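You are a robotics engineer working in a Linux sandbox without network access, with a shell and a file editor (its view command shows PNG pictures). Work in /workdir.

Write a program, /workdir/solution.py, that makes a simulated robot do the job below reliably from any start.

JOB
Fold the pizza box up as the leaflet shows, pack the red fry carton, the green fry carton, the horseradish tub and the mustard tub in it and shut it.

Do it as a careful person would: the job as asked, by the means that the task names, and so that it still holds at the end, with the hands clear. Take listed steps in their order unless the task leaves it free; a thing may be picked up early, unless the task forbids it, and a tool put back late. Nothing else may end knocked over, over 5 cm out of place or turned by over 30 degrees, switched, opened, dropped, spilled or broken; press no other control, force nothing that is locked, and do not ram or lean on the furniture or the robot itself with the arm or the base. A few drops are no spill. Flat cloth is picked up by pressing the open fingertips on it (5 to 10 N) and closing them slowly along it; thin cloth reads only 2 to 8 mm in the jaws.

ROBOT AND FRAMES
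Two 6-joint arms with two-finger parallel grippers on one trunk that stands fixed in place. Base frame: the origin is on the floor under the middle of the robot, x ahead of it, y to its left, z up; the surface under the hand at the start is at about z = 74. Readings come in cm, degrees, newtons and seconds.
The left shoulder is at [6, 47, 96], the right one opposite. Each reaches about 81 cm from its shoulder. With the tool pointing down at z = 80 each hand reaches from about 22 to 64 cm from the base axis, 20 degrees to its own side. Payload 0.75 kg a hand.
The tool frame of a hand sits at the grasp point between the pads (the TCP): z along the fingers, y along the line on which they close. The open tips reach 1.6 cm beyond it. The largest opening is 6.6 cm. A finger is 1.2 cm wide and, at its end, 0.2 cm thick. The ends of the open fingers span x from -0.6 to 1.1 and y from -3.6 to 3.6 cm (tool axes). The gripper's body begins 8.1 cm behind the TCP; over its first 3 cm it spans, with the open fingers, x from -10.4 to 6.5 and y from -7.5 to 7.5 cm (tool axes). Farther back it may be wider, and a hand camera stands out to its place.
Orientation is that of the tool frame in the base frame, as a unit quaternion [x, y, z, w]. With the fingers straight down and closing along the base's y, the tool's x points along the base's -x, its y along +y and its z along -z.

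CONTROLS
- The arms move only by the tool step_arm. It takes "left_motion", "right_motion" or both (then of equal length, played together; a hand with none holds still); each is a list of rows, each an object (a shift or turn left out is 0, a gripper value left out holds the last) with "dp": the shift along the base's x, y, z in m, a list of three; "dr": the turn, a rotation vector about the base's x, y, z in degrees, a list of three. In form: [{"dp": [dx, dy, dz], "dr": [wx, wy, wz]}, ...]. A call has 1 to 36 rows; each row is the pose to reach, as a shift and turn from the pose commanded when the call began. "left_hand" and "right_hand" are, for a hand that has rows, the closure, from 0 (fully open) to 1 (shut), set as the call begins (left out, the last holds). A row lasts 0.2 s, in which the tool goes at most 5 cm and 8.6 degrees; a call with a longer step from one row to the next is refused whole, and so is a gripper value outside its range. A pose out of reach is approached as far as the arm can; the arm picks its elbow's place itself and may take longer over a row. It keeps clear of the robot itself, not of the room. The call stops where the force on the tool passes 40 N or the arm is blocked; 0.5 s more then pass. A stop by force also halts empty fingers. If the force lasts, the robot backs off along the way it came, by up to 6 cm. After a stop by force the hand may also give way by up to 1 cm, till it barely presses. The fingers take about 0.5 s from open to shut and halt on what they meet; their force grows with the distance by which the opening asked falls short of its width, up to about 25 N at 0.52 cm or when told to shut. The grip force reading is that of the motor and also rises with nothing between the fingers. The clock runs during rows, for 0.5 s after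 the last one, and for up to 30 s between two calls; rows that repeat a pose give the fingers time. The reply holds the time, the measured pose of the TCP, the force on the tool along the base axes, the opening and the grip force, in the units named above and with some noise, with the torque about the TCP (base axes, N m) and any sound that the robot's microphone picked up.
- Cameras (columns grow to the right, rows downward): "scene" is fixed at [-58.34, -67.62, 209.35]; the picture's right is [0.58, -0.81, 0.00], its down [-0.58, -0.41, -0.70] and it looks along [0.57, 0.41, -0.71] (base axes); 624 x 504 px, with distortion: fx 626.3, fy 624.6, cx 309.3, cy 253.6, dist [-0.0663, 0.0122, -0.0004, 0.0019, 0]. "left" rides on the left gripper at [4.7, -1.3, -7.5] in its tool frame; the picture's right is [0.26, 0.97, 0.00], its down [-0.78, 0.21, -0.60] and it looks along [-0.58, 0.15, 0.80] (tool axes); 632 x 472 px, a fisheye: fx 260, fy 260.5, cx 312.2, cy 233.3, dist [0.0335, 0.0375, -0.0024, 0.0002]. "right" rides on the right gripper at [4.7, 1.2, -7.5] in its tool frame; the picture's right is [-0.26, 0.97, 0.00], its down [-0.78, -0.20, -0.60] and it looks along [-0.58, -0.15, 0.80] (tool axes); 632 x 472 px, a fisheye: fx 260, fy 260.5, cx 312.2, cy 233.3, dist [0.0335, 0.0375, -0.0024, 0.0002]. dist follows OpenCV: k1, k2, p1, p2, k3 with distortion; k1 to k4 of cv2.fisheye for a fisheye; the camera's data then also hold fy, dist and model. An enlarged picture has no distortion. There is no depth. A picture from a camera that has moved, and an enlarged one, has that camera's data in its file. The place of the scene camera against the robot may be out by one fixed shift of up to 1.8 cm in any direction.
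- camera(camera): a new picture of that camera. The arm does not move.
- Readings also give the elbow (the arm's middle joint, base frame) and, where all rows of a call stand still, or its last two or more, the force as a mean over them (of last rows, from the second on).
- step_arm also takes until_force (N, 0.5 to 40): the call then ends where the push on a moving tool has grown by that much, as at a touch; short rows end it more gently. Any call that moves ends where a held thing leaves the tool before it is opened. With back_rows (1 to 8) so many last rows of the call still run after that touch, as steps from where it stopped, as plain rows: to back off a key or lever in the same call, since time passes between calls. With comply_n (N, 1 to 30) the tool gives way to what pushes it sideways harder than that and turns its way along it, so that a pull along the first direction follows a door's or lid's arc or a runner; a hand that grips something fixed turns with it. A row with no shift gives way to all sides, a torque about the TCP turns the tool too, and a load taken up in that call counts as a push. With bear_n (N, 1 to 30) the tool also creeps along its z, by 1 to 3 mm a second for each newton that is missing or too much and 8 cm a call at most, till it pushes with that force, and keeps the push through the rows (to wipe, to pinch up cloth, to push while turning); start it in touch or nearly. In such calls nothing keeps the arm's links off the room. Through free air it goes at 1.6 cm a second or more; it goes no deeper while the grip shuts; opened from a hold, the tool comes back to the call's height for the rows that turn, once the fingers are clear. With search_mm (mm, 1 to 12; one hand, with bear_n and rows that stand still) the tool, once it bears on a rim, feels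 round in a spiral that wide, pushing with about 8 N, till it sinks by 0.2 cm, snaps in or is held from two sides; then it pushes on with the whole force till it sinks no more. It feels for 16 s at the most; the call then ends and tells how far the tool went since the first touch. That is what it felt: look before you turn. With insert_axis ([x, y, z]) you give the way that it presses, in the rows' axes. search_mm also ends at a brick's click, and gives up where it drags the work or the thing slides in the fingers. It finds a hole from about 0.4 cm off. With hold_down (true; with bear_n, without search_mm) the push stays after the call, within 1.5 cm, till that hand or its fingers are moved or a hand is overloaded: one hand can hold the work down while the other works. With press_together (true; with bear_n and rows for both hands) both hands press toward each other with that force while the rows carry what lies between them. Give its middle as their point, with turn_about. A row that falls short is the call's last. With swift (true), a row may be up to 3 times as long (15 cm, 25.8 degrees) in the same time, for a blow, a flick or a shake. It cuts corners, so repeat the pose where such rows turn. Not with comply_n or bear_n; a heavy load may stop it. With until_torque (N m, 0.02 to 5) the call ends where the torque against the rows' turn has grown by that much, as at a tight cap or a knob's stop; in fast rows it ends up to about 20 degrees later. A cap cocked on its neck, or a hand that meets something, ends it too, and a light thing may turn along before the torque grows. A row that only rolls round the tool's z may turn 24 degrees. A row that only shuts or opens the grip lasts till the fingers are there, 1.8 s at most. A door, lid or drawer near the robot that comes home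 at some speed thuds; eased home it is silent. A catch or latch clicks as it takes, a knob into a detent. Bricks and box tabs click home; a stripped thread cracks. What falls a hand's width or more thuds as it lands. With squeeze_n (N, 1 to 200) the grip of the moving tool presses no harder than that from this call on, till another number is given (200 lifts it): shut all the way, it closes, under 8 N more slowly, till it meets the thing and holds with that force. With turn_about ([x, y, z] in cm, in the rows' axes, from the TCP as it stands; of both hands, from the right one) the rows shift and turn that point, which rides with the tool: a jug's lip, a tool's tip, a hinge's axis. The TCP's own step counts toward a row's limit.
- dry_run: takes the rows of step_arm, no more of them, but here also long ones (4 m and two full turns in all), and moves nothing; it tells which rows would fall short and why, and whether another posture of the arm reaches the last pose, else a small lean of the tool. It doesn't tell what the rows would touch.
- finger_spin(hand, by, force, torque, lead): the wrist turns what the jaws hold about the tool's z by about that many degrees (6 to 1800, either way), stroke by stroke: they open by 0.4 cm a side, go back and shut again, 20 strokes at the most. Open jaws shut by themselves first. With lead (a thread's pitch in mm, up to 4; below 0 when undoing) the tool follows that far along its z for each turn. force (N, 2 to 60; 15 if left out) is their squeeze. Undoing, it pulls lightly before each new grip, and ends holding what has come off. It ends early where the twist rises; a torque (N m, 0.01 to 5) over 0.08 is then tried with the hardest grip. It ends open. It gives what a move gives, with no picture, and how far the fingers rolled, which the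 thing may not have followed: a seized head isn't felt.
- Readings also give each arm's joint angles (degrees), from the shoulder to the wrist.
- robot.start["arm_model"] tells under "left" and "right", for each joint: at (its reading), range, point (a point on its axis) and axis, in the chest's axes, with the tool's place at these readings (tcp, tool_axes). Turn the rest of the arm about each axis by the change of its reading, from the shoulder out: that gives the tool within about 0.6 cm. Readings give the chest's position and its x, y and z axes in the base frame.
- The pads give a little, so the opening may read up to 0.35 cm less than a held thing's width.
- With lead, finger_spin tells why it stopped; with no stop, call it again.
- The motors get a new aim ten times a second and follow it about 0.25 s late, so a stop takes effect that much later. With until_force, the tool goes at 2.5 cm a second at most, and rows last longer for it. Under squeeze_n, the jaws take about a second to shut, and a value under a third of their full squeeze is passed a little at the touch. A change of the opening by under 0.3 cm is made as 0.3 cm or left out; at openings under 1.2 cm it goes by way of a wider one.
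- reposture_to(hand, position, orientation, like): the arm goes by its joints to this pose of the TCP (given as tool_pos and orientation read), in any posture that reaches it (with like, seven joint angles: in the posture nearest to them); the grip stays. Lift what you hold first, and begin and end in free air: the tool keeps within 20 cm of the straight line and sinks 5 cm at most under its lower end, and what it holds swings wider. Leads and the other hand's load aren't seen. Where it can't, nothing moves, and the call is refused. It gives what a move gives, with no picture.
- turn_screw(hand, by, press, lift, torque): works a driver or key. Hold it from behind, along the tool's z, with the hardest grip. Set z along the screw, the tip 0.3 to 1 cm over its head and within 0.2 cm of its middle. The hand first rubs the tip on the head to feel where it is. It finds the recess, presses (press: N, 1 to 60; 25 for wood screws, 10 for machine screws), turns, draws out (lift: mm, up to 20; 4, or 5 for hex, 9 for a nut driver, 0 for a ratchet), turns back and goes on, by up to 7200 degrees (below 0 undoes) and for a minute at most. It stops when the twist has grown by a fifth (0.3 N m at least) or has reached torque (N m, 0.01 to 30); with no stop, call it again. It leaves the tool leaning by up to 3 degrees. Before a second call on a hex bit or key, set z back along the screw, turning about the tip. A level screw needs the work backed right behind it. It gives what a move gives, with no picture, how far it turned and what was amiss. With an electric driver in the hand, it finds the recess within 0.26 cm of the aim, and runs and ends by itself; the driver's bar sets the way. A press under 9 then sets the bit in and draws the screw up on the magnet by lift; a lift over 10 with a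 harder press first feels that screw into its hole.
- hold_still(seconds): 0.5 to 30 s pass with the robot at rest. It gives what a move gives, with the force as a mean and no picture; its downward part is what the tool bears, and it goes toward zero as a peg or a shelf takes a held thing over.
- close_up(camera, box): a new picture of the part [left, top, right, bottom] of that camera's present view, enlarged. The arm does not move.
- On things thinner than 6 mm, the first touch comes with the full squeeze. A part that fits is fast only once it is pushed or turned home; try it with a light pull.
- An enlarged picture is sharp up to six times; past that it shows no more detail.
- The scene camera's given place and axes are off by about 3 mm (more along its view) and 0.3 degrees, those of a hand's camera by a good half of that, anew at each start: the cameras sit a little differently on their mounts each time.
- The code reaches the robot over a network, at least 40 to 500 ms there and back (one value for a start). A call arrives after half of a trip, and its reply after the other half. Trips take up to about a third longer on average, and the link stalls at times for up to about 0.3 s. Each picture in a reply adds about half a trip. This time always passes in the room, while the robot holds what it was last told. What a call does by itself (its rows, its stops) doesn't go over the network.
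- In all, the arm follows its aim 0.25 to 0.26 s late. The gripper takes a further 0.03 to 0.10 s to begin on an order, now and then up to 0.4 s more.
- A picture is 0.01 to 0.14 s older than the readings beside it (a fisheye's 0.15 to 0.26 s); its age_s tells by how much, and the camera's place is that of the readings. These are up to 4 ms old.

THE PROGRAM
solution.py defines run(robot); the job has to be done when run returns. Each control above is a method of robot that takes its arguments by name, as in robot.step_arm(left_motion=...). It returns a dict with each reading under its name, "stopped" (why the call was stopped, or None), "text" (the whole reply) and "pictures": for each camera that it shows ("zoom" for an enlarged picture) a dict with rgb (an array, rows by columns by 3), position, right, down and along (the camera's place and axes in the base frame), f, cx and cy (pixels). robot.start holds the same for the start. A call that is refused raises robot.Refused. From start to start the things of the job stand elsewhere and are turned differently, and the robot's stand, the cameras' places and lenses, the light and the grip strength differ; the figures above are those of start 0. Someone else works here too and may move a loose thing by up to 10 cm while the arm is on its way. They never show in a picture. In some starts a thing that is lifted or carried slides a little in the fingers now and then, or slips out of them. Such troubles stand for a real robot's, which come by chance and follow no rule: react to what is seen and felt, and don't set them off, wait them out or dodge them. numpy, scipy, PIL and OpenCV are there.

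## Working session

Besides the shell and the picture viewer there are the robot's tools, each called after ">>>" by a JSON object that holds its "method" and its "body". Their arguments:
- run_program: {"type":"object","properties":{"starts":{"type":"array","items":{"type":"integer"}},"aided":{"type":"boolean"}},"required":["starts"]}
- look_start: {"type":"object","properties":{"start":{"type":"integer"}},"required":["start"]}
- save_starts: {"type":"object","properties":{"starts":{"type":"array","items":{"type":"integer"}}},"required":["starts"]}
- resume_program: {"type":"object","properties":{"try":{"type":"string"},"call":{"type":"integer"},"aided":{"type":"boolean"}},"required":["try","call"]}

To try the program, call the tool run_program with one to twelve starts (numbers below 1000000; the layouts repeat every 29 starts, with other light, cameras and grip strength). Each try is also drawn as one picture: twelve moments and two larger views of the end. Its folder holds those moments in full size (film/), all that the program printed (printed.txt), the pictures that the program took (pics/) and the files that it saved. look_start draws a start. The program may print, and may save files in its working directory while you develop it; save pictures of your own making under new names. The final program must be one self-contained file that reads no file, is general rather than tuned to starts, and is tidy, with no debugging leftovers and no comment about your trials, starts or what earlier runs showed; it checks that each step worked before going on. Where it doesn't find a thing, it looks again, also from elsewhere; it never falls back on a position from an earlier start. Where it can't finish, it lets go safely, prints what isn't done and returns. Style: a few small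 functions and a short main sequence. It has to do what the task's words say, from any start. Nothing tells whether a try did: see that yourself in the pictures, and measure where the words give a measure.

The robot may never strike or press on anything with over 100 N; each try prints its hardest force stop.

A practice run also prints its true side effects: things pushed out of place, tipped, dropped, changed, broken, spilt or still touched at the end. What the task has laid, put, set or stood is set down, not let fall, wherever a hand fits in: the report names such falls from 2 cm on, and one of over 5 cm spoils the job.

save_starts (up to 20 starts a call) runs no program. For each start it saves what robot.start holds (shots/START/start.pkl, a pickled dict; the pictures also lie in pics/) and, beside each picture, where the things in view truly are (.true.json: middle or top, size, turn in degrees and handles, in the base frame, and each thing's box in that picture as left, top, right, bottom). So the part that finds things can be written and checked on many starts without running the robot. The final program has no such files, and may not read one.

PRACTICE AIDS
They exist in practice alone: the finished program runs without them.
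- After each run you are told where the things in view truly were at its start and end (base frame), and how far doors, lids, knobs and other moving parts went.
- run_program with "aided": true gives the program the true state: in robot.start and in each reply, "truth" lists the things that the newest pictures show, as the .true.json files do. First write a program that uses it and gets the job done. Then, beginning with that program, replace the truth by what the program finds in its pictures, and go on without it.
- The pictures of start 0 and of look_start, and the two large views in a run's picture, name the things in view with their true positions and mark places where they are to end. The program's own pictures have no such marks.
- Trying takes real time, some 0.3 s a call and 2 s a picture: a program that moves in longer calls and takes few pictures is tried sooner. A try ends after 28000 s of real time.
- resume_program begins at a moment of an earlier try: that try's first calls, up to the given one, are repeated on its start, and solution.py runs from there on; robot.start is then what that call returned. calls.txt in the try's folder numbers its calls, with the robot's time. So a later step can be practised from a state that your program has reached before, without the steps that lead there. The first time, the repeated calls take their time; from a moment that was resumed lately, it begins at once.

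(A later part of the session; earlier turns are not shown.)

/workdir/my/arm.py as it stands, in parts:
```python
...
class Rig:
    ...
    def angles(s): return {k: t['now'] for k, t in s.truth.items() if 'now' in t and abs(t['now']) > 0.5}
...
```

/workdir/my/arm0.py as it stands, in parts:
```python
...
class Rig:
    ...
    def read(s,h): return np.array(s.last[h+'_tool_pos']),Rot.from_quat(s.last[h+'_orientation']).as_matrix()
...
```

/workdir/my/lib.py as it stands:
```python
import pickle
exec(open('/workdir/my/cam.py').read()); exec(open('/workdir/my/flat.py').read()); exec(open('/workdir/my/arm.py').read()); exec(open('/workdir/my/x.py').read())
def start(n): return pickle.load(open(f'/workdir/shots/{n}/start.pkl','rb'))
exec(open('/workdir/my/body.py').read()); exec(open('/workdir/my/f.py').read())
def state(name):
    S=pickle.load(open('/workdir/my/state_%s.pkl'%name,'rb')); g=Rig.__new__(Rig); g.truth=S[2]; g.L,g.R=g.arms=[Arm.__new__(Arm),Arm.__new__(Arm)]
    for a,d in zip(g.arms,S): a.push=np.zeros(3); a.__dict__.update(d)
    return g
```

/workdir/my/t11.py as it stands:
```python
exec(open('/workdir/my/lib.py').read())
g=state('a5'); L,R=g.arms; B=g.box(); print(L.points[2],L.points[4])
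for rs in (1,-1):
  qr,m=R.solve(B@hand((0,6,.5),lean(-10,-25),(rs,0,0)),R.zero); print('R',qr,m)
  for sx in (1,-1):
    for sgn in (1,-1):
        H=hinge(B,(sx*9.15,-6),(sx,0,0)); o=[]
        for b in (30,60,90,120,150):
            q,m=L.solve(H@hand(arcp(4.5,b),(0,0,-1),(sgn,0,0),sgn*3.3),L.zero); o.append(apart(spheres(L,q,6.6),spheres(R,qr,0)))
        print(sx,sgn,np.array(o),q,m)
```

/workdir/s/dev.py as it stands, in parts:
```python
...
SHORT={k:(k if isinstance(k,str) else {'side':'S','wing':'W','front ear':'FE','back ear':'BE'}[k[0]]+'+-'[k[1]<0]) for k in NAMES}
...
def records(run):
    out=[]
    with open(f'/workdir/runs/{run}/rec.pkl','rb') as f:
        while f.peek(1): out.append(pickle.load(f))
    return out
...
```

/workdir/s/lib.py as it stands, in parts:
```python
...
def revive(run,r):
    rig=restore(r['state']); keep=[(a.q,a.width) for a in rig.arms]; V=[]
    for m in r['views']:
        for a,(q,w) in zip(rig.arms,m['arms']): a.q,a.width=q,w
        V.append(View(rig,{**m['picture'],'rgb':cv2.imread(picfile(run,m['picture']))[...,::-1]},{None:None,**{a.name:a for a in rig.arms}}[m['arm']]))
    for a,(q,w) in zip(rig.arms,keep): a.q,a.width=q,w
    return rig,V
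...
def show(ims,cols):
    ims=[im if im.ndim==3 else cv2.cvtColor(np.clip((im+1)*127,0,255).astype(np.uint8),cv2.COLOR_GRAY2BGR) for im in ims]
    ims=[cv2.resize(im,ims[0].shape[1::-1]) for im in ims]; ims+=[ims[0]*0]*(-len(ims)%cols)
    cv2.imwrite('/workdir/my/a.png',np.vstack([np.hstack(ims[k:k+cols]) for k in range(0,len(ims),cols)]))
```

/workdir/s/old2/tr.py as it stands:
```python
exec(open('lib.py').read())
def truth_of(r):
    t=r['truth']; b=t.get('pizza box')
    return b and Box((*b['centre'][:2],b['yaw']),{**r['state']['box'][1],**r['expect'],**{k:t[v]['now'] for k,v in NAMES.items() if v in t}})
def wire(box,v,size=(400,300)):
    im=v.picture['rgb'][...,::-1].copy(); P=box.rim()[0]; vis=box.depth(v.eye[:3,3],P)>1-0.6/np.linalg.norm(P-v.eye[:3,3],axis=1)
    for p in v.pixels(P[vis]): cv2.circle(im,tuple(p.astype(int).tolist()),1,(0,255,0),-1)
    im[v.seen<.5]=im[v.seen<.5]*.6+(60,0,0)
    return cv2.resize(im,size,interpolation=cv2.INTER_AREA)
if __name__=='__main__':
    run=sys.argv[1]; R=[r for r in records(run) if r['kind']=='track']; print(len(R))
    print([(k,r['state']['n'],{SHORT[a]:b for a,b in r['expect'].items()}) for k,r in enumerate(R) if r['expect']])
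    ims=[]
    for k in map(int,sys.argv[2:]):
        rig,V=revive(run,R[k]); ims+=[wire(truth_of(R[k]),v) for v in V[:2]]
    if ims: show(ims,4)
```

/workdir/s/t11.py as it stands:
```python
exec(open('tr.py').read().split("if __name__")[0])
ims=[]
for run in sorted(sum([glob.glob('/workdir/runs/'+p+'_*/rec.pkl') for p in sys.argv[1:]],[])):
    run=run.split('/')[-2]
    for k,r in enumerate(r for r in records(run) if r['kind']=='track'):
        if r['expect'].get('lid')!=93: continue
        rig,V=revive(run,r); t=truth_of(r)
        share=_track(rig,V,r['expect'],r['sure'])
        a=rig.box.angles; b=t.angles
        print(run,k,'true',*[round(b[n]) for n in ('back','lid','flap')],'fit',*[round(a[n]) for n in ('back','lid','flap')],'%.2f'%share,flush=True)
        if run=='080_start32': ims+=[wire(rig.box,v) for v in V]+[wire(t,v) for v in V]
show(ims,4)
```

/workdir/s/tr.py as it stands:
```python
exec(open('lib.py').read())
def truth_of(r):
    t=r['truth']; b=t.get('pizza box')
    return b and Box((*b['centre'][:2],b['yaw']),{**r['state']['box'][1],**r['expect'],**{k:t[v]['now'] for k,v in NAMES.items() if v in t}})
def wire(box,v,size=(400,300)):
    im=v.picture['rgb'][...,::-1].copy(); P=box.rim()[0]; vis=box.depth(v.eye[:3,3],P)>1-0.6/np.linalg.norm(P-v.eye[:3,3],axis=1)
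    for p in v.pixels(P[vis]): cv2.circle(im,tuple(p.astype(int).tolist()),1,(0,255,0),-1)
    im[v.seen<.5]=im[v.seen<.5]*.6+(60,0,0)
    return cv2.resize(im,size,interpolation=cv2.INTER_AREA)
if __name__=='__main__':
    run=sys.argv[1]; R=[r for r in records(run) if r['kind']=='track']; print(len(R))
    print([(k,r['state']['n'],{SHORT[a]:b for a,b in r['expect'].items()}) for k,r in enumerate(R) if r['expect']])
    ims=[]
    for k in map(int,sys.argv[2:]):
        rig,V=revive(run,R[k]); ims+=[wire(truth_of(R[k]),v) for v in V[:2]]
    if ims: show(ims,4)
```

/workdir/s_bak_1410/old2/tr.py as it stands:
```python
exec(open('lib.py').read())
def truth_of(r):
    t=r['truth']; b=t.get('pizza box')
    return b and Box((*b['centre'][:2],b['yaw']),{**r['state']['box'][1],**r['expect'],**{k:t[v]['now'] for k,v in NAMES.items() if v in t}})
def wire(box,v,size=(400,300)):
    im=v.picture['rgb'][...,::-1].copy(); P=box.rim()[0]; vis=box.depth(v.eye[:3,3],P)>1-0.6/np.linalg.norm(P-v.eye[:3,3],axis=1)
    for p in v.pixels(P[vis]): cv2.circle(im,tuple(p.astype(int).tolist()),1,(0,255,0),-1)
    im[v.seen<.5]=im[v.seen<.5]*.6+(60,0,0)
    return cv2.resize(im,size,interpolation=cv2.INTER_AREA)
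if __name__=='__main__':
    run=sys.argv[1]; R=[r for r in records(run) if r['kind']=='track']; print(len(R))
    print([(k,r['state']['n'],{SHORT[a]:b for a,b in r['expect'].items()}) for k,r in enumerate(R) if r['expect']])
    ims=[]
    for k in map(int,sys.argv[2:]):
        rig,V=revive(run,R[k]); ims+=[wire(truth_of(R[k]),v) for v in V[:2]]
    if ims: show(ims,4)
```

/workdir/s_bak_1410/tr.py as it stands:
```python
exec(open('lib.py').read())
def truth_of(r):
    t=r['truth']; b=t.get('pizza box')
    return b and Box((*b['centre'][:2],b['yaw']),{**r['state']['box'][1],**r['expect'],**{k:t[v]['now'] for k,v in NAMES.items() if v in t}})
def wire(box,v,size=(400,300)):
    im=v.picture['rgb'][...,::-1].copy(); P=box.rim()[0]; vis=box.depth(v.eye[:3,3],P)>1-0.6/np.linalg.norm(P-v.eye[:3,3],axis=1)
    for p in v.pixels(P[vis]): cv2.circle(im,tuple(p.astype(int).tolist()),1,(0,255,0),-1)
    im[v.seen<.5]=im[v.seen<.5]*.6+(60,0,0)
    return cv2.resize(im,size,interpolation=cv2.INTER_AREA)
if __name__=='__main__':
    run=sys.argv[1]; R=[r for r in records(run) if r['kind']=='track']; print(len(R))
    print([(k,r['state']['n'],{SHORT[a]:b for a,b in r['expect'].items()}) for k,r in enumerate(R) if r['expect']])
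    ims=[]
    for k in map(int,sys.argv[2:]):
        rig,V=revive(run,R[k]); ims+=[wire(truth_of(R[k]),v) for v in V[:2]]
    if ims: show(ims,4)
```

View /workdir/my/a.png

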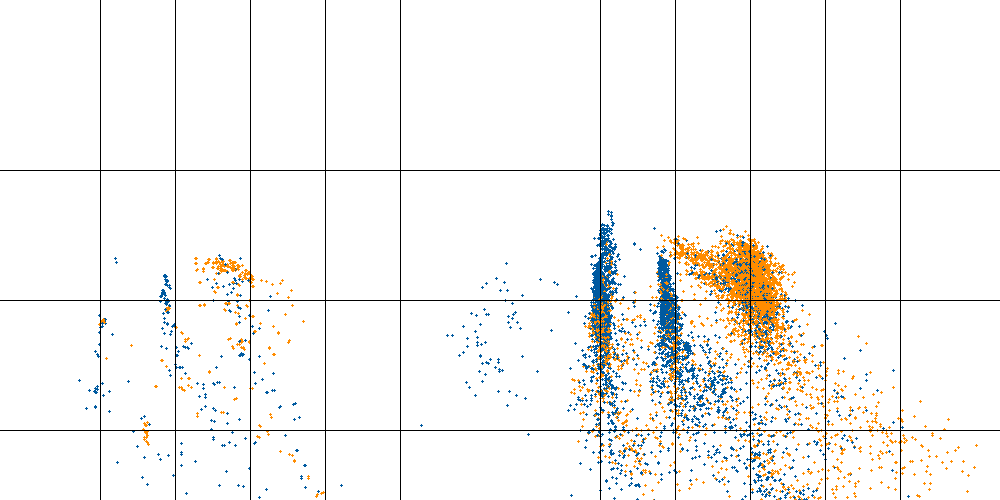

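```bash
cd /workdir/s; sed -i 's/        share=_track/        close_view=lambda *a: V[0]\n        share=_track/' t11.py; python3 t11.py 078 079 080
```

```text
078_start11 66 true 12 93 86 fit 3 69 86 0.73
078_start14 85 true 88 94 86 fit 97 88 86 0.86
078_start16 73 true 88 92 87 fit 97 88 86 0.82
078_start18 68 true 88 93 86 fit 20 75 86 0.63
078_start18 72 true 88 93 86 fit 22 72 86 0.71
078_start21 68 true 88 94 86 fit 91 92 86 0.88
078_start22 61 true 88 94 86 fit 97 87 86 0.72
078_start27 67 true 88 93 65 fit 30 73 77 0.78
078_start27 71 true 88 93 65 fit 25 80 68 0.86
078_start28 65 true 88 92 87 fit 95 88 86 0.80
079_start1 2 true 88 93 54 fit 51 52 86 0.85
079_start1 6 true 88 56 35 fit 51 57 86 0.79
079_start1 10 true 88 55 25 fit 49 56 85 0.80
079_start1 14 true 88 55 9 fit 49 56 86 0.81
080_start32 67 true 88 92 88 fit 85 89 86 0.82
080_start32 72 true 88 93 87 fit 88 98 86 0.87
080_start35 64 true 88 92 88 fit 88 90 86 0.75
080_start38 73 true 88 94 86 fit 88 100 85 0.87
080_start40 61 true 88 94 86 fit 88 100 85 0.85
080_start42 56 true 88 94 86 fit 94 89 86 0.83
080_start44 63 true 88 92 88 fit 90 88 86 0.72
080_start49 70 true 88 94 86 fit 86 95 86 0.88
080_start52 67 true 88 94 86 fit 97 89 86 0.79
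080_start54 70 true 88 93 51 fit 87 3 82 0.53
080_start54 76 true 88 93 30 fit 87 5 86 0.63
080_start54 82 true 88 54 30 fit 84 11 81 0.50
080_start54 87 true 88 56 30 fit 92 46 86 0.58
080_start55 72 true 88 94 86 fit 96 90 86 0.71
080_start56 68 true 88 94 86 fit 96 88 86 0.89
```

View /workdir/my/a.png

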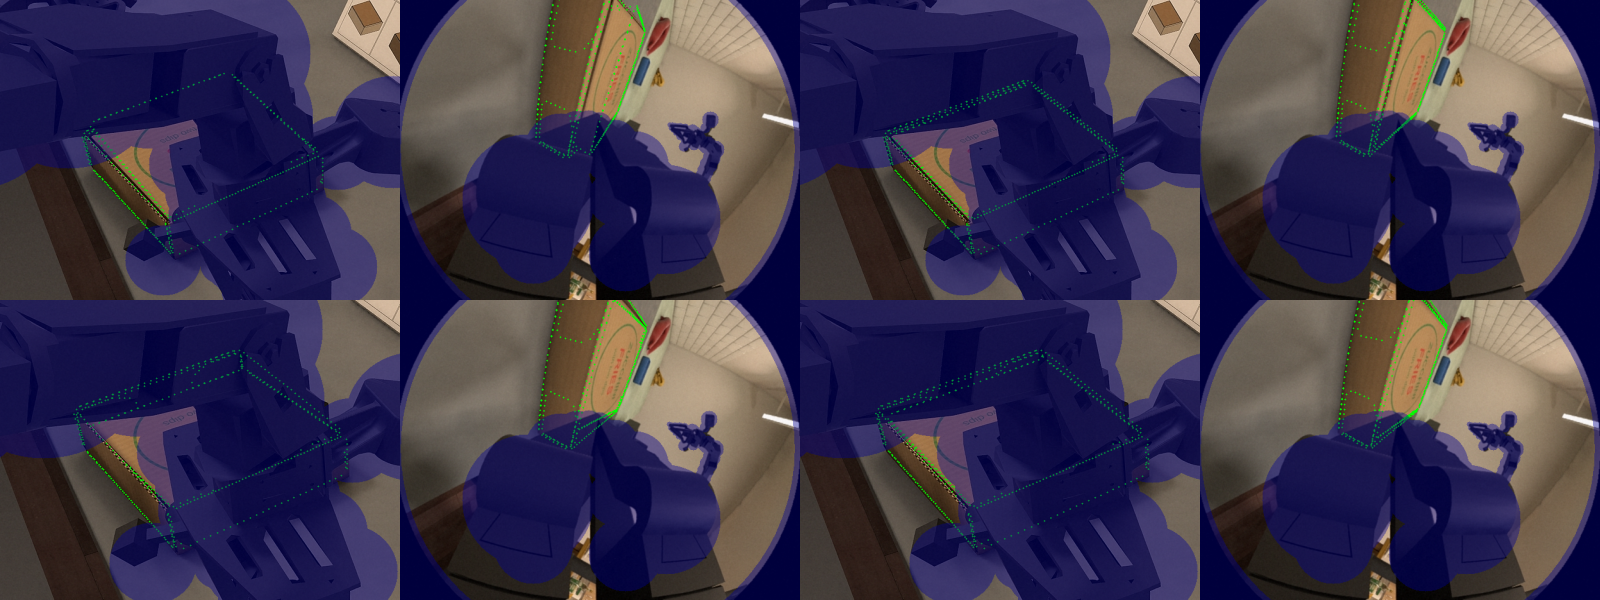

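```bash
cd /workdir/runs; grep -B4 -A3 "held thing left" 07[5-9]_*/res.txt 080_*/res.txt | cut -c1-150 | sed 's/_start/_/; s/.res.txt//' | grep -v "seen off" | head -120
```

```text
075_13-[224 413s] squeezed 2.12 [-3.  3.  5.] | 41.2 10.5 74.1 -175.0  top=90
075_13-[225 415s] pushed 16 2.2 [ 0. -2. 22.] | 41.2 10.5 74.1 -175.0 
075_13-[226 416s] pushed 23 2.3 [ 0. -4. 23.] | 41.2 10.5 74.1 -175.0  inner=72
075_13-[227 418s] pushed 30 2.38 [ 3. -6. 20.] | 41.2 10.6 74.1 -175.0  top=88 inner=76
075_13:STOP stopped in row 2 (left hand): the held thing left the tool; the commanded pose is now the measured one
075_13-[230 424s] squeezed 0.82 [-7. 10.  2.] | 41.5 10.4 74.3 -176.0 1 top=71 inner=109
075_13-TEXT heard: click, click
075_13-[231 426s] pushed 16 0.88 [-0.  1. 15.] | 41.4 10.2 74.2 -175.0  top=80 inner=100
--
076_1-panel ('side', 1) (-3, 1, -5)
076_1-[90 172s] taken 5.76 | 39.4 10.0 74.1 179.0 
076_1:STOP stopped in row 4 (left hand): the held thing left the tool; the commanded pose is now the measured one
076_1-hold (75, 35, 1)
076_1-[105 194s] pried True | 39.9 9.8 74.1 179.0  S+=19
076_1-[112 206s] top [-9.  4. 14.] [ 3.   -0.08 -6.94] | 39.9 9.8 74.1 178.0  S+=148 FE+=-30 BE+=-29
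--
076_6-[272 519s] DONE push_ear ('back ear', -1) | 39.6 10.8 74.1 -177.0  BE-=92
076_6--- 272 raise_lid back
076_6-lid pry (0, -1, 0)
076_6-[280 533s] taken 5.67 | 39.6 10.8 74.1 -177.0 
076_6:STOP stopped in row 3 (right hand): the held thing left the tool; the commanded pose is now the measured one
076_6-hold (240, 15, 1)
076_6-[295 554s] pried True | 39.7 11.2 74.1 -176.0  flap=21
076_6-lid sweep (-1, -10)
--
078_11-[234 442s] squeezed 2.23 [-1.  2.  7.] | 39.4 10.5 74.1 -175.0  top=92 inner=70
078_11-[235 444s] pushed 16 2.34 [ 0. -4. 20.] | 39.4 10.5 74.1 -175.0 
078_11-[236 445s] pushed 23 2.4 [ 4. -7. 20.] | 39.4 10.5 74.1 -175.0 
078_11-[237 447s] pushed 30 2.4 [  6. -10.  21.] | 39.3 10.6 74.1 -175.0  top=88 inner=76
078_11:STOP stopped in row 2 (left hand): the held thing left the tool; the commanded pose is now the measured one
078_11-[240 452s] squeezed 0.84 [-6.  9. -2.] | 39.5 10.3 74.3 -176.0 1 top=70 inner=110
078_11-[241 454s] pushed 16 0.86 [ 4. -5. 12.] | 39.5 10.2 74.1 -176.0  top=77 inner=104
078_11-TEXT heard: click, click
--
078_18-[307 596s] DONE push_ear ('back ear', -1) | 39.4 9.8 74.1 -177.0  BE-=92
078_18--- 307 raise_lid back
078_18-lid pry (0, -1, 0)
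078_18-[315 613s] taken 5.94 | 39.4 9.8 74.1 -177.0 
078_18:STOP stopped in row 4 (right hand): the held thing left the tool; the commanded pose is now the measured one
078_18-hold (240, 15, 1)
078_18-[331 637s] pried True | 39.5 10.2 74.1 -176.0  flap=23
078_18-lid sweep (-1, -10)
--
078_21-[282 526s] squeezed 2.2 [-2.  1. 10.] | 38.9 10.4 74.1 -177.0 
078_21-[283 528s] pushed 16 2.38 [ 2. -6. 23.] | 38.9 10.4 74.1 -177.0 
078_21-[284 530s] pushed 23 2.49 [ 2. -7. 24.] | 38.9 10.4 74.1 -177.0  inner=67
078_21-[285 532s] pushed 30 2.55 [ 4. -8. 22.] | 38.9 10.4 74.1 -177.0  top=92 inner=69
078_21:STOP stopped in row 2 (left hand): the held thing left the tool; the commanded pose is now the measured one
078_21-[288 538s] squeezed 0.84 [-2.  3. -1.] | 39.2 10.3 74.4 -178.0 1 top=70 inner=110
078_21-TEXT heard: click, click
078_21-[289 540s] pushed 16 0.87 [ 1. -1. 17.] | 39.1 10.3 74.1 -178.0  top=80 inner=100
--
080_32-[298 577s] DONE push_ear ('back ear', -1) | 39.8 10.8 74.1 -177.0  BE-=92
080_32--- 298 raise_lid back
080_32-lid pry (0, -1, 0)
080_32-[306 593s] taken 5.57 | 39.8 10.8 74.1 -177.0 
080_32:STOP stopped in row 4 (right hand): the held thing left the tool; the commanded pose is now the measured one
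080_32-hold (240, 15, 1)
080_32-[321 615s] pried True | 39.9 10.9 74.1 -177.0  flap=21
080_32-lid sweep (-1, -10)
--
080_35-[219 412s] pried True | 39.1 11.0 74.1 -176.0  inner=14
080_35-[222 423s] sweep [ 2. -0.  7.] | 39.1 11.0 74.1 -176.0  front=86 top=74 inner=34
080_35-[226 426s] DONE raise_front front | 39.1 11.0 74.1 -176.0  front=47 top=39 inner=16
080_35--- 226 roll_front inner
080_35:STOP stopped in row 5 (left hand): the held thing left the tool; the commanded pose is now the measured one
080_35-[235 441s] closed 2.47 [-4.  4.  1.] | 39.1 11.0 74.1 -176.0  front=89 top=97 inner=63 S-=90
080_35-[235 441s] TROUBLE Failed('the inner wall would not fold down between the fingers') [('roll_front', 1166)] | 39.1 11.0 74.1 -176.0
--
080_35-[266 489s] squeezed 2.13 [-1.  3.  2.] | 39.3 10.9 74.1 -176.0  top=83 inner=81
080_35-[267 490s] squeezed 1.87 [1. 2. 5.] | 39.3 10.9 74.1 -176.0  top=77 inner=90
080_35-[268 493s] pushed 16 1.95 [ 1. -2. 19.] | 39.3 10.9 74.1 -176.0  S-=88
080_35-[269 495s] pushed 23 1.95 [ 5. -4. 20.] | 39.3 10.9 74.1 -176.0 
080_35:STOP stopped in row 2 (left hand): the held thing left the tool; the commanded pose is now the measured one
080_35-[272 500s] squeezed 0.83 [-6. 11.  2.] | 39.5 10.7 74.2 -177.0 1 top=70 inner=110
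080_35-[273 502s] pushed 16 0.86 [ 2. -3. 18.] | 39.5 10.4 74.1 -176.0  top=78 inner=102
080_35-TEXT heard: click, click
--
080_49-[258 509s] squeezed 2.22 [-7.  7.  0.] | 38.5 10.6 74.1 -179.0  top=93 inner=69
080_49-[259 510s] squeezed 2.18 [-2.  0.  7.] | 38.5 10.6 74.1 -179.0  top=91 inner=71
080_49-[260 512s] pushed 16 2.34 [-3. -4. 18.] | 38.5 10.6 74.1 -179.0 
080_49-[261 514s] pushed 23 2.38 [ 1. -7. 16.] | 38.5 10.6 74.1 -179.0  top=88 inner=76
080_49:STOP stopped in row 2 (left hand): the held thing left the tool; the commanded pose is now the measured one
080_49-[264 521s] squeezed 0.82 [-4.  7. -2.] | 38.7 10.7 74.3 -180.0 1 top=70 inner=110
080_49-[265 523s] pushed 16 0.86 [-1. -0. 14.] | 38.6 10.6 74.1 -180.0  top=77 inner=103
080_49-TEXT heard: click, click
```

```bash
cd /workdir/runs; for r in 080_start{32,38,40,42,44,49,52,54,55,56,35}; do echo "== $r"; sed -n '/roll_front inner/,/DONE roll_front/p' $r/res.txt | grep -E "closed|squeezed|pushed|STOP" | sed -E 's/^\[[0-9]+ [0-9]+s\] //; s/\| [0-9.]+ [0-9.]+ /| /; s/ -?1?[0-9]*\.0 / /' | cut -c1-90; done; awk '$1>=252 && $1<=266' 080_start49/log.txt | cut -d'|' -f1 | cut -c1-120
```

```text
== 080_start32
closed 2.35 [  6. -12.  -2.] | 74.1  front=89 top=96 inner=65 S+=90 S-=90
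squeezed 2.09 [-10.   8.   5.] | 74.1  top=88 inner=75
squeezed 1.99 [ 3. -4. -2.] | 74.1  top=85 inner=80
squeezed 1.46 [ 1. -2.  8.] | 74.1  top=74 inner=98 S-=88
squeezed 0.84 [ 3. -4. -6.] | 74.1  top=70 inner=110
pushed 16 0.91 [ 3. -5. 13.] | 74.1  top=80 inner=100
== 080_start38
closed 2.52 [  8. -11.  -4.] | 74.1  front=89 top=95 inner=66 S+=90
squeezed 0.83 [-7. 11.  5.] | 74.1  top=69 inner=111
pushed 16 0.83 [ 1. -1. 23.] | 74.1  top=80 inner=100
== 080_start40
closed 2.5 [ 3. -6.  0.] | 74.1  front=89 top=96 inner=65 S-=90
squeezed 1.63 [-10.  11.   5.] | 74.1  front=90 top=73 inner=97
squeezed 0.85 [ 4. -1. -4.] | 74.1  top=69 inner=111
pushed 16 0.85 [ 0.  0. 26.] | 74.1  top=77 inner=103
pushed 23 0.85 [ 1. -1. 30.] | 74.1  top=81 inner=100
== 080_start42
closed 2.49 [ 5. -6.  2.] | 74.1  front=89 top=96 inner=64 S+=90
squeezed 2.32 [-10.  10.   5.] | 74.1  top=89 inner=73
squeezed 2.2 [2. 0. 3.] | 74.1  top=84 inner=80
squeezed 1.74 [-2.  3. 10.] | 74.1  top=74 inner=95
squeezed 0.84 [ 2.  1. -3.] | 74.1  top=70 inner=110
pushed 16 0.91 [-2.  3. 19.] | 74.1  top=81 inner=99
== 080_start44
closed 2.6 [  6. -10.  -3.] | 74.1  front=89 top=96 inner=65 S+=90 S-=90
squeezed 0.84 [-10.  12.   7.] | 74.1  top=70 inner=110
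pushed 16 0.84 [ 1. -1. 18.] | 74.1  top=75 inner=106
pushed 23 0.84 [-2.  1. 21.] | 74.1  top=80 inner=100
== 080_start49
closed 2.38 [ 3. -7.  5.] | 74.1  front=89 top=97 inner=62
squeezed 2.3 [-10.   9.   7.] | 74.1  inner=64
squeezed 2.3 [-7.  6. -1.] | 74.1  top=95
squeezed 2.26 [-6.  6. 12.] | 74.1  inner=67
squeezed 2.22 [-7.  7.  0.] | 74.1  top=93 inner=69
squeezed 2.18 [-2.  0.  7.] | 74.1  top=91 inner=71
pushed 16 2.34 [-3. -4. 18.] | 74.1 
pushed 23 2.38 [ 1. -7. 16.] | 74.1  top=88 inner=76
STOP stopped in row 2 (left hand): the held thing left the tool; the commanded pose is now
squeezed 0.82 [-4.  7. -2.] | 74.3 1 top=70 inner=110
pushed 16 0.86 [-1. -0. 14.] | 74.1  top=77 inner=103
pushed 23 0.86 [ 0. -2. 15.] | 74.1  top=80 inner=100
== 080_start52
closed 2.48 [  6. -12.  -4.] | 74.1  front=89 top=95 inner=65
squeezed 0.87 [-9. 10.  6.] | 74.1  top=70 inner=110
pushed 16 0.87 [ 1. -4. 15.] | 74.1  top=80 inner=100
== 080_start54
closed 2.49 [ 5. -9. -2.] | 74.1  front=89 top=95 inner=66 S+=90 S-=90
squeezed 0.84 [-8. 11.  6.] | 74.1  top=70 inner=110 S-=88
pushed 16 0.9 [ 3. -3. 11.] | 74.1  top=80 inner=101
== 080_start55
closed 2.48 [  4. -10.  -1.] | 74.1  front=89 top=96 inner=64 S-=90
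squeezed 0.84 [-4.  8.  8.] | 74.1  top=70 inner=110 S-=88
pushed 16 0.88 [ 2. -2. 20.] | 74.1  top=80 inner=100
== 080_start56
closed 2.59 [  7. -11.  -4.] | 74.1  front=89 top=95 inner=66 S-=90
squeezed 0.83 [-9. 12.  3.] | 74.1  top=71 inner=110
pushed 16 0.83 [-0. -2. 19.] | 74.1  top=75 inner=105
pushed 23 0.83 [ 2. -4. 23.] | 74.1  top=80 inner=100
== 080_start35
STOP stopped in row 5 (left hand): the held thing left the tool; the commanded pose is now
closed 2.47 [-4.  4.  1.] | 74.1  front=89 top=97 inner=63 S-=90
closed 2.47 [ 4. -4.  5.] | 74.1 
squeezed 2.39 [-9. 13.  7.] | 74.1  top=93 inner=67
squeezed 2.37 [-3.  6.  2.] | 74.1  top=91 inner=70
squeezed 2.26 [-4.  7. 10.] | 74.1  top=88 inner=74
squeezed 2.13 [-1.  3.  2.] | 74.1  top=83 inner=81
squeezed 1.87 [1. 2. 5.] | 74.1  top=77 inner=90
pushed 16 1.95 [ 1. -2. 19.] | 74.1  S-=88
pushed 23 1.95 [ 5. -4. 20.] | 74.1 
STOP stopped in row 2 (left hand): the held thing left the tool; the commanded pose is now
squeezed 0.83 [-6. 11.  2.] | 74.2 1 top=70 inner=110
pushed 16 0.86 [ 2. -3. 18.] | 74.1  top=78 inner=102
pushed 23 0.86 [ 0.  1. 22.] | 74.1  top=80 inner=100
252 497.8 l [39.07 18.54 80.21] e[ 0.1 -0.2  0.1 -0.3 -0.4  0.1] F[-6.  5.  4.] w4.6 
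253 498.9 l [38.95 18.18 78.87] e[ 0.  -0.4  0.1 -0.6 -0.5  0.1] F[-5.  3.  4.] w4.6 
254 502.0 l [38.87 18.87 77.14] e[-0.  -1.2  0.6 -1.2 -0.9 -0.8] F[ 3. -7.  5.] w2.38 
255 503.3 l [38.87 18.89 77.14] e[-0.1 -0.3  0.4 -0.3 -0.3  0. ] F[-10.   9.   7.] w2.3 
256 504.8 l [38.84 18.92 77.18] e[-0.1 -0.3  0.4 -0.2 -0.1  0. ] F[-7.  6. -1.] w2.3 
257 506.7 l [38.84 18.92 77.18] e[-0.1 -0.3  0.4 -0.2 -0.1 -0.1] F[-6.  6. 12.] w2.26 
258 508.6 l [38.85 18.91 77.14] e[-0.1 -0.4  0.4 -0.1 -0.  -0.1] F[-7.  7.  0.] w2.22 
259 510.1 l [38.91 18.93 77.14] e[-0.  -0.4  0.4 -0.2 -0.1  0.1] F[-2.  0.  7.] w2.18 
260 512.3 l [38.95 18.9  76.65] e[ 0.  -1.1  0.4 -1.3 -1.1 -0.6] F[-3. -4. 18.] w2.34 
261 514.3 l [38.73 18.89 75.97] e[-0.2 -1.1 -0.3 -1.2 -0.6 -0.5] F[ 1. -7. 16.] w2.38 
262 517.1 l [38.64 19.   75.93] e[-0.3 -1.  -0.3 -0.8 -0.2 -0.5] F[ 1. -7. -4.] w2.22 
263 519.2 l [38.84 19.91 76.76] e[-0.1 -0.1 -0.2  0.2  0.3 -0.1] F[-0.  0. -0.] w1.72 
264 520.7 l [39.26 19.63 77.1 ] e[ 0.3  0.1  0.4  0.1 -0.4 -0. ] F[-4.  7. -2.] w0.82 
265 522.9 l [39.12 19.64 76.65] e[ 0.2 -0.3  0.4 -0.5 -0.7 -0.1] F[-1. -0. 14.] w0.86 
266 524.9 l [39.11 19.62 76.46] e[ 0.2 -0.4  0.2 -0.6 -0.8 -0.2] F[ 0. -2. 15.] w0.86 
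```

```bash
cd /workdir/s; awk '($1>=264 && $1<=270) || ($1>=293 && $1<=301)|| ($1>=324 && $1<=330)' ../runs/080_start47/log.txt | cut -d'|' -f1 | cut -c1-120; python3 - <<'E'
exec(open('tr.py').read().split("if __name__")[0])
run='080_start47'; R=[r for r in records(run) if r['kind']=='track']
ims=[]
for r in R:
    if r['state']['n'] in (288,292,310,323):
        rig,V=revive(run,r); ims+=[cv2.resize(v.picture['rgb'][...,::-1],(500,375),interpolation=cv2.INTER_AREA) for v in V[:2]]
        print(r['state']['n'],{SHORT[k]:round(v) for k,v in truth_of(r).angles.items()})
show(ims[:6],3)
E
```

```text
264 468.9 l [38.31 29.14 83.94] e[-0.2 -0.  -0.   0.3  0.5 -0.1] F[-1. -0.  1.] w6.61 
265 469.9 l [38.47 29.21 83.85] e[-0.   0.1 -0.1 -0.1  0.1 -0.1] F[ 1. -2.  0.] w6.61 
266 473.1 l [39.2  19.59 80.5 ] e[ 0.1  0.2  0.  -0.  -0.2 -0.2] F[ 2. -1.  5.] w6.61 
267 474.3 l [39.2  18.6  80.12] e[ 0.   0.1  0.   0.1 -0.2 -0.2] F[-6.  4.  4.] w4.58 
268 475.3 l [39.19 18.23 78.89] e[ 0.  -0.1  0.1 -0.4 -0.5  0. ] F[-4.  5.  5.] w4.61 
269 477.7 l [39.14 18.62 77.67] e[ 0.  -1.1  1.1 -1.5 -1.3 -0.6] F[-0. -5.  8.] w3.02 
270 479.0 l [39.41 19.14 77.64] e[0.2 0.5 0.9 0.4 0.  0.5] F[-9. 10. 17.] w1.54 
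293 512.5 l [37.95 29.57 83.79] e[ 0.   0.2 -0.2 -0.2 -0.2  0.1] F[ 0. -0.  2.] w6.58 
294 514.9 l [37.84 29.31 83.95] e[-0.1 -0.3  0.  -0.2  0.1 -0.2] F[-0.  0. -5.] w6.58 
295 515.9 l [38.14 29.63 84.08] e[ 0.2  0.   0.1 -0.2 -0.4  0. ] F[ 5. -3. -2.] w6.58 
296 519.1 l [38.53 20.68 80.79] e[-0.2  0.8  0.3  1.2  0.8 -0.3] F[-4.  8. 21.] w6.61 
297 520.3 l [38.84 18.41 81.51] e[ 0.  -0.5  1.4 -0.8 -0.5 -0.1] F[-10.   7.  24.] w4.58 
298 521.4 l [38.92 17.9  81.06] e[ 0.1 -0.9  2.3 -1.3 -1.2  0.1] F[-12.   8.  34.] w4.64 
299 522.4 l [38.91 18.01 81.17] e[ 0.2 -2.2  4.6 -0.9 -1.1 -0.4] F[ 1. -2.  6.] w3.94 
300 524.8 l [39.08 18.07 89.84] e[ 0.3 -0.   0.7 -0.5 -0.5  0.4] F[ 0.  0. -5.] w6.61 
301 527.2 l [39.05 18.1  89.84] e[ 0.2  0.   0.7 -0.4 -0.4  0.4] F[ 0. -0. -5.] w6.61 
324 556.1 l [38.07 29.6  84.13] e[-0.   0.1  0.2 -0.   0.2  0.4] F[-5.  3.  2.] w6.61 
325 558.4 l [38.2  29.42 84.03] e[ 0.1 -0.1  0.1 -0.1 -0.4  0.1] F[-1.  2.  1.] w6.61 
326 559.4 l [37.92 29.54 83.96] e[-0.2  0.   0.   0.3  0.4  0.1] F[ 1. -1.  2.] w6.61 
327 562.6 l [38.65 21.05 80.5 ] e[-0.2  1.2  0.   1.6  1.  -0.4] F[-4. 10. 22.] w6.61 
328 563.8 l [39.05 18.89 81.37] e[ 0.1  0.   1.3 -0.2 -0.6  0.2] F[-11.  11.  28.] w4.64 
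329 565.1 l [39.2  18.37 81.23] e[ 0.2 -0.4  2.5 -3.1 -1.1  0.4] F[ 2. -3.  7.] w4.64 
330 567.5 l [39.41 18.55 89.54] e[ 0.3 -0.1  0.3 -0.6 -0.7  0. ] F[ 0. -1. -3.] w6.61 
288 {'front': 52, 'top': 34, 'inner': 71, 'back': 0, 'lid': 0, 'flap': 0, 'S+': 88, 'W+': 0, 'FE+': 89, 'BE+': -13, 'S-': 83, 'W-': 0, 'FE-': 88, 'BE-': 0}
292 {'front': 52, 'top': 34, 'inner': 71, 'back': 0, 'lid': 0, 'flap': 0, 'S+': 88, 'W+': 0, 'FE+': 89, 'BE+': -13, 'S-': 83, 'W-': 0, 'FE-': 88, 'BE-': 0}
310 {'front': 52, 'top': 35, 'inner': 68, 'back': 0, 'lid': 0, 'flap': 0, 'S+': 88, 'W+': 0, 'FE+': 93, 'BE+': -13, 'S-': 84, 'W-': 0, 'FE-': 91, 'BE-': -18}
323 {'front': 52, 'top': 35, 'inner': 68, 'back': 0, 'lid': 0, 'flap': 0, 'S+': 88, 'W+': 0, 'FE+': 93, 'BE+': -13, 'S-': 83, 'W-': 0, 'FE-': 91, 'BE-': 0}
```

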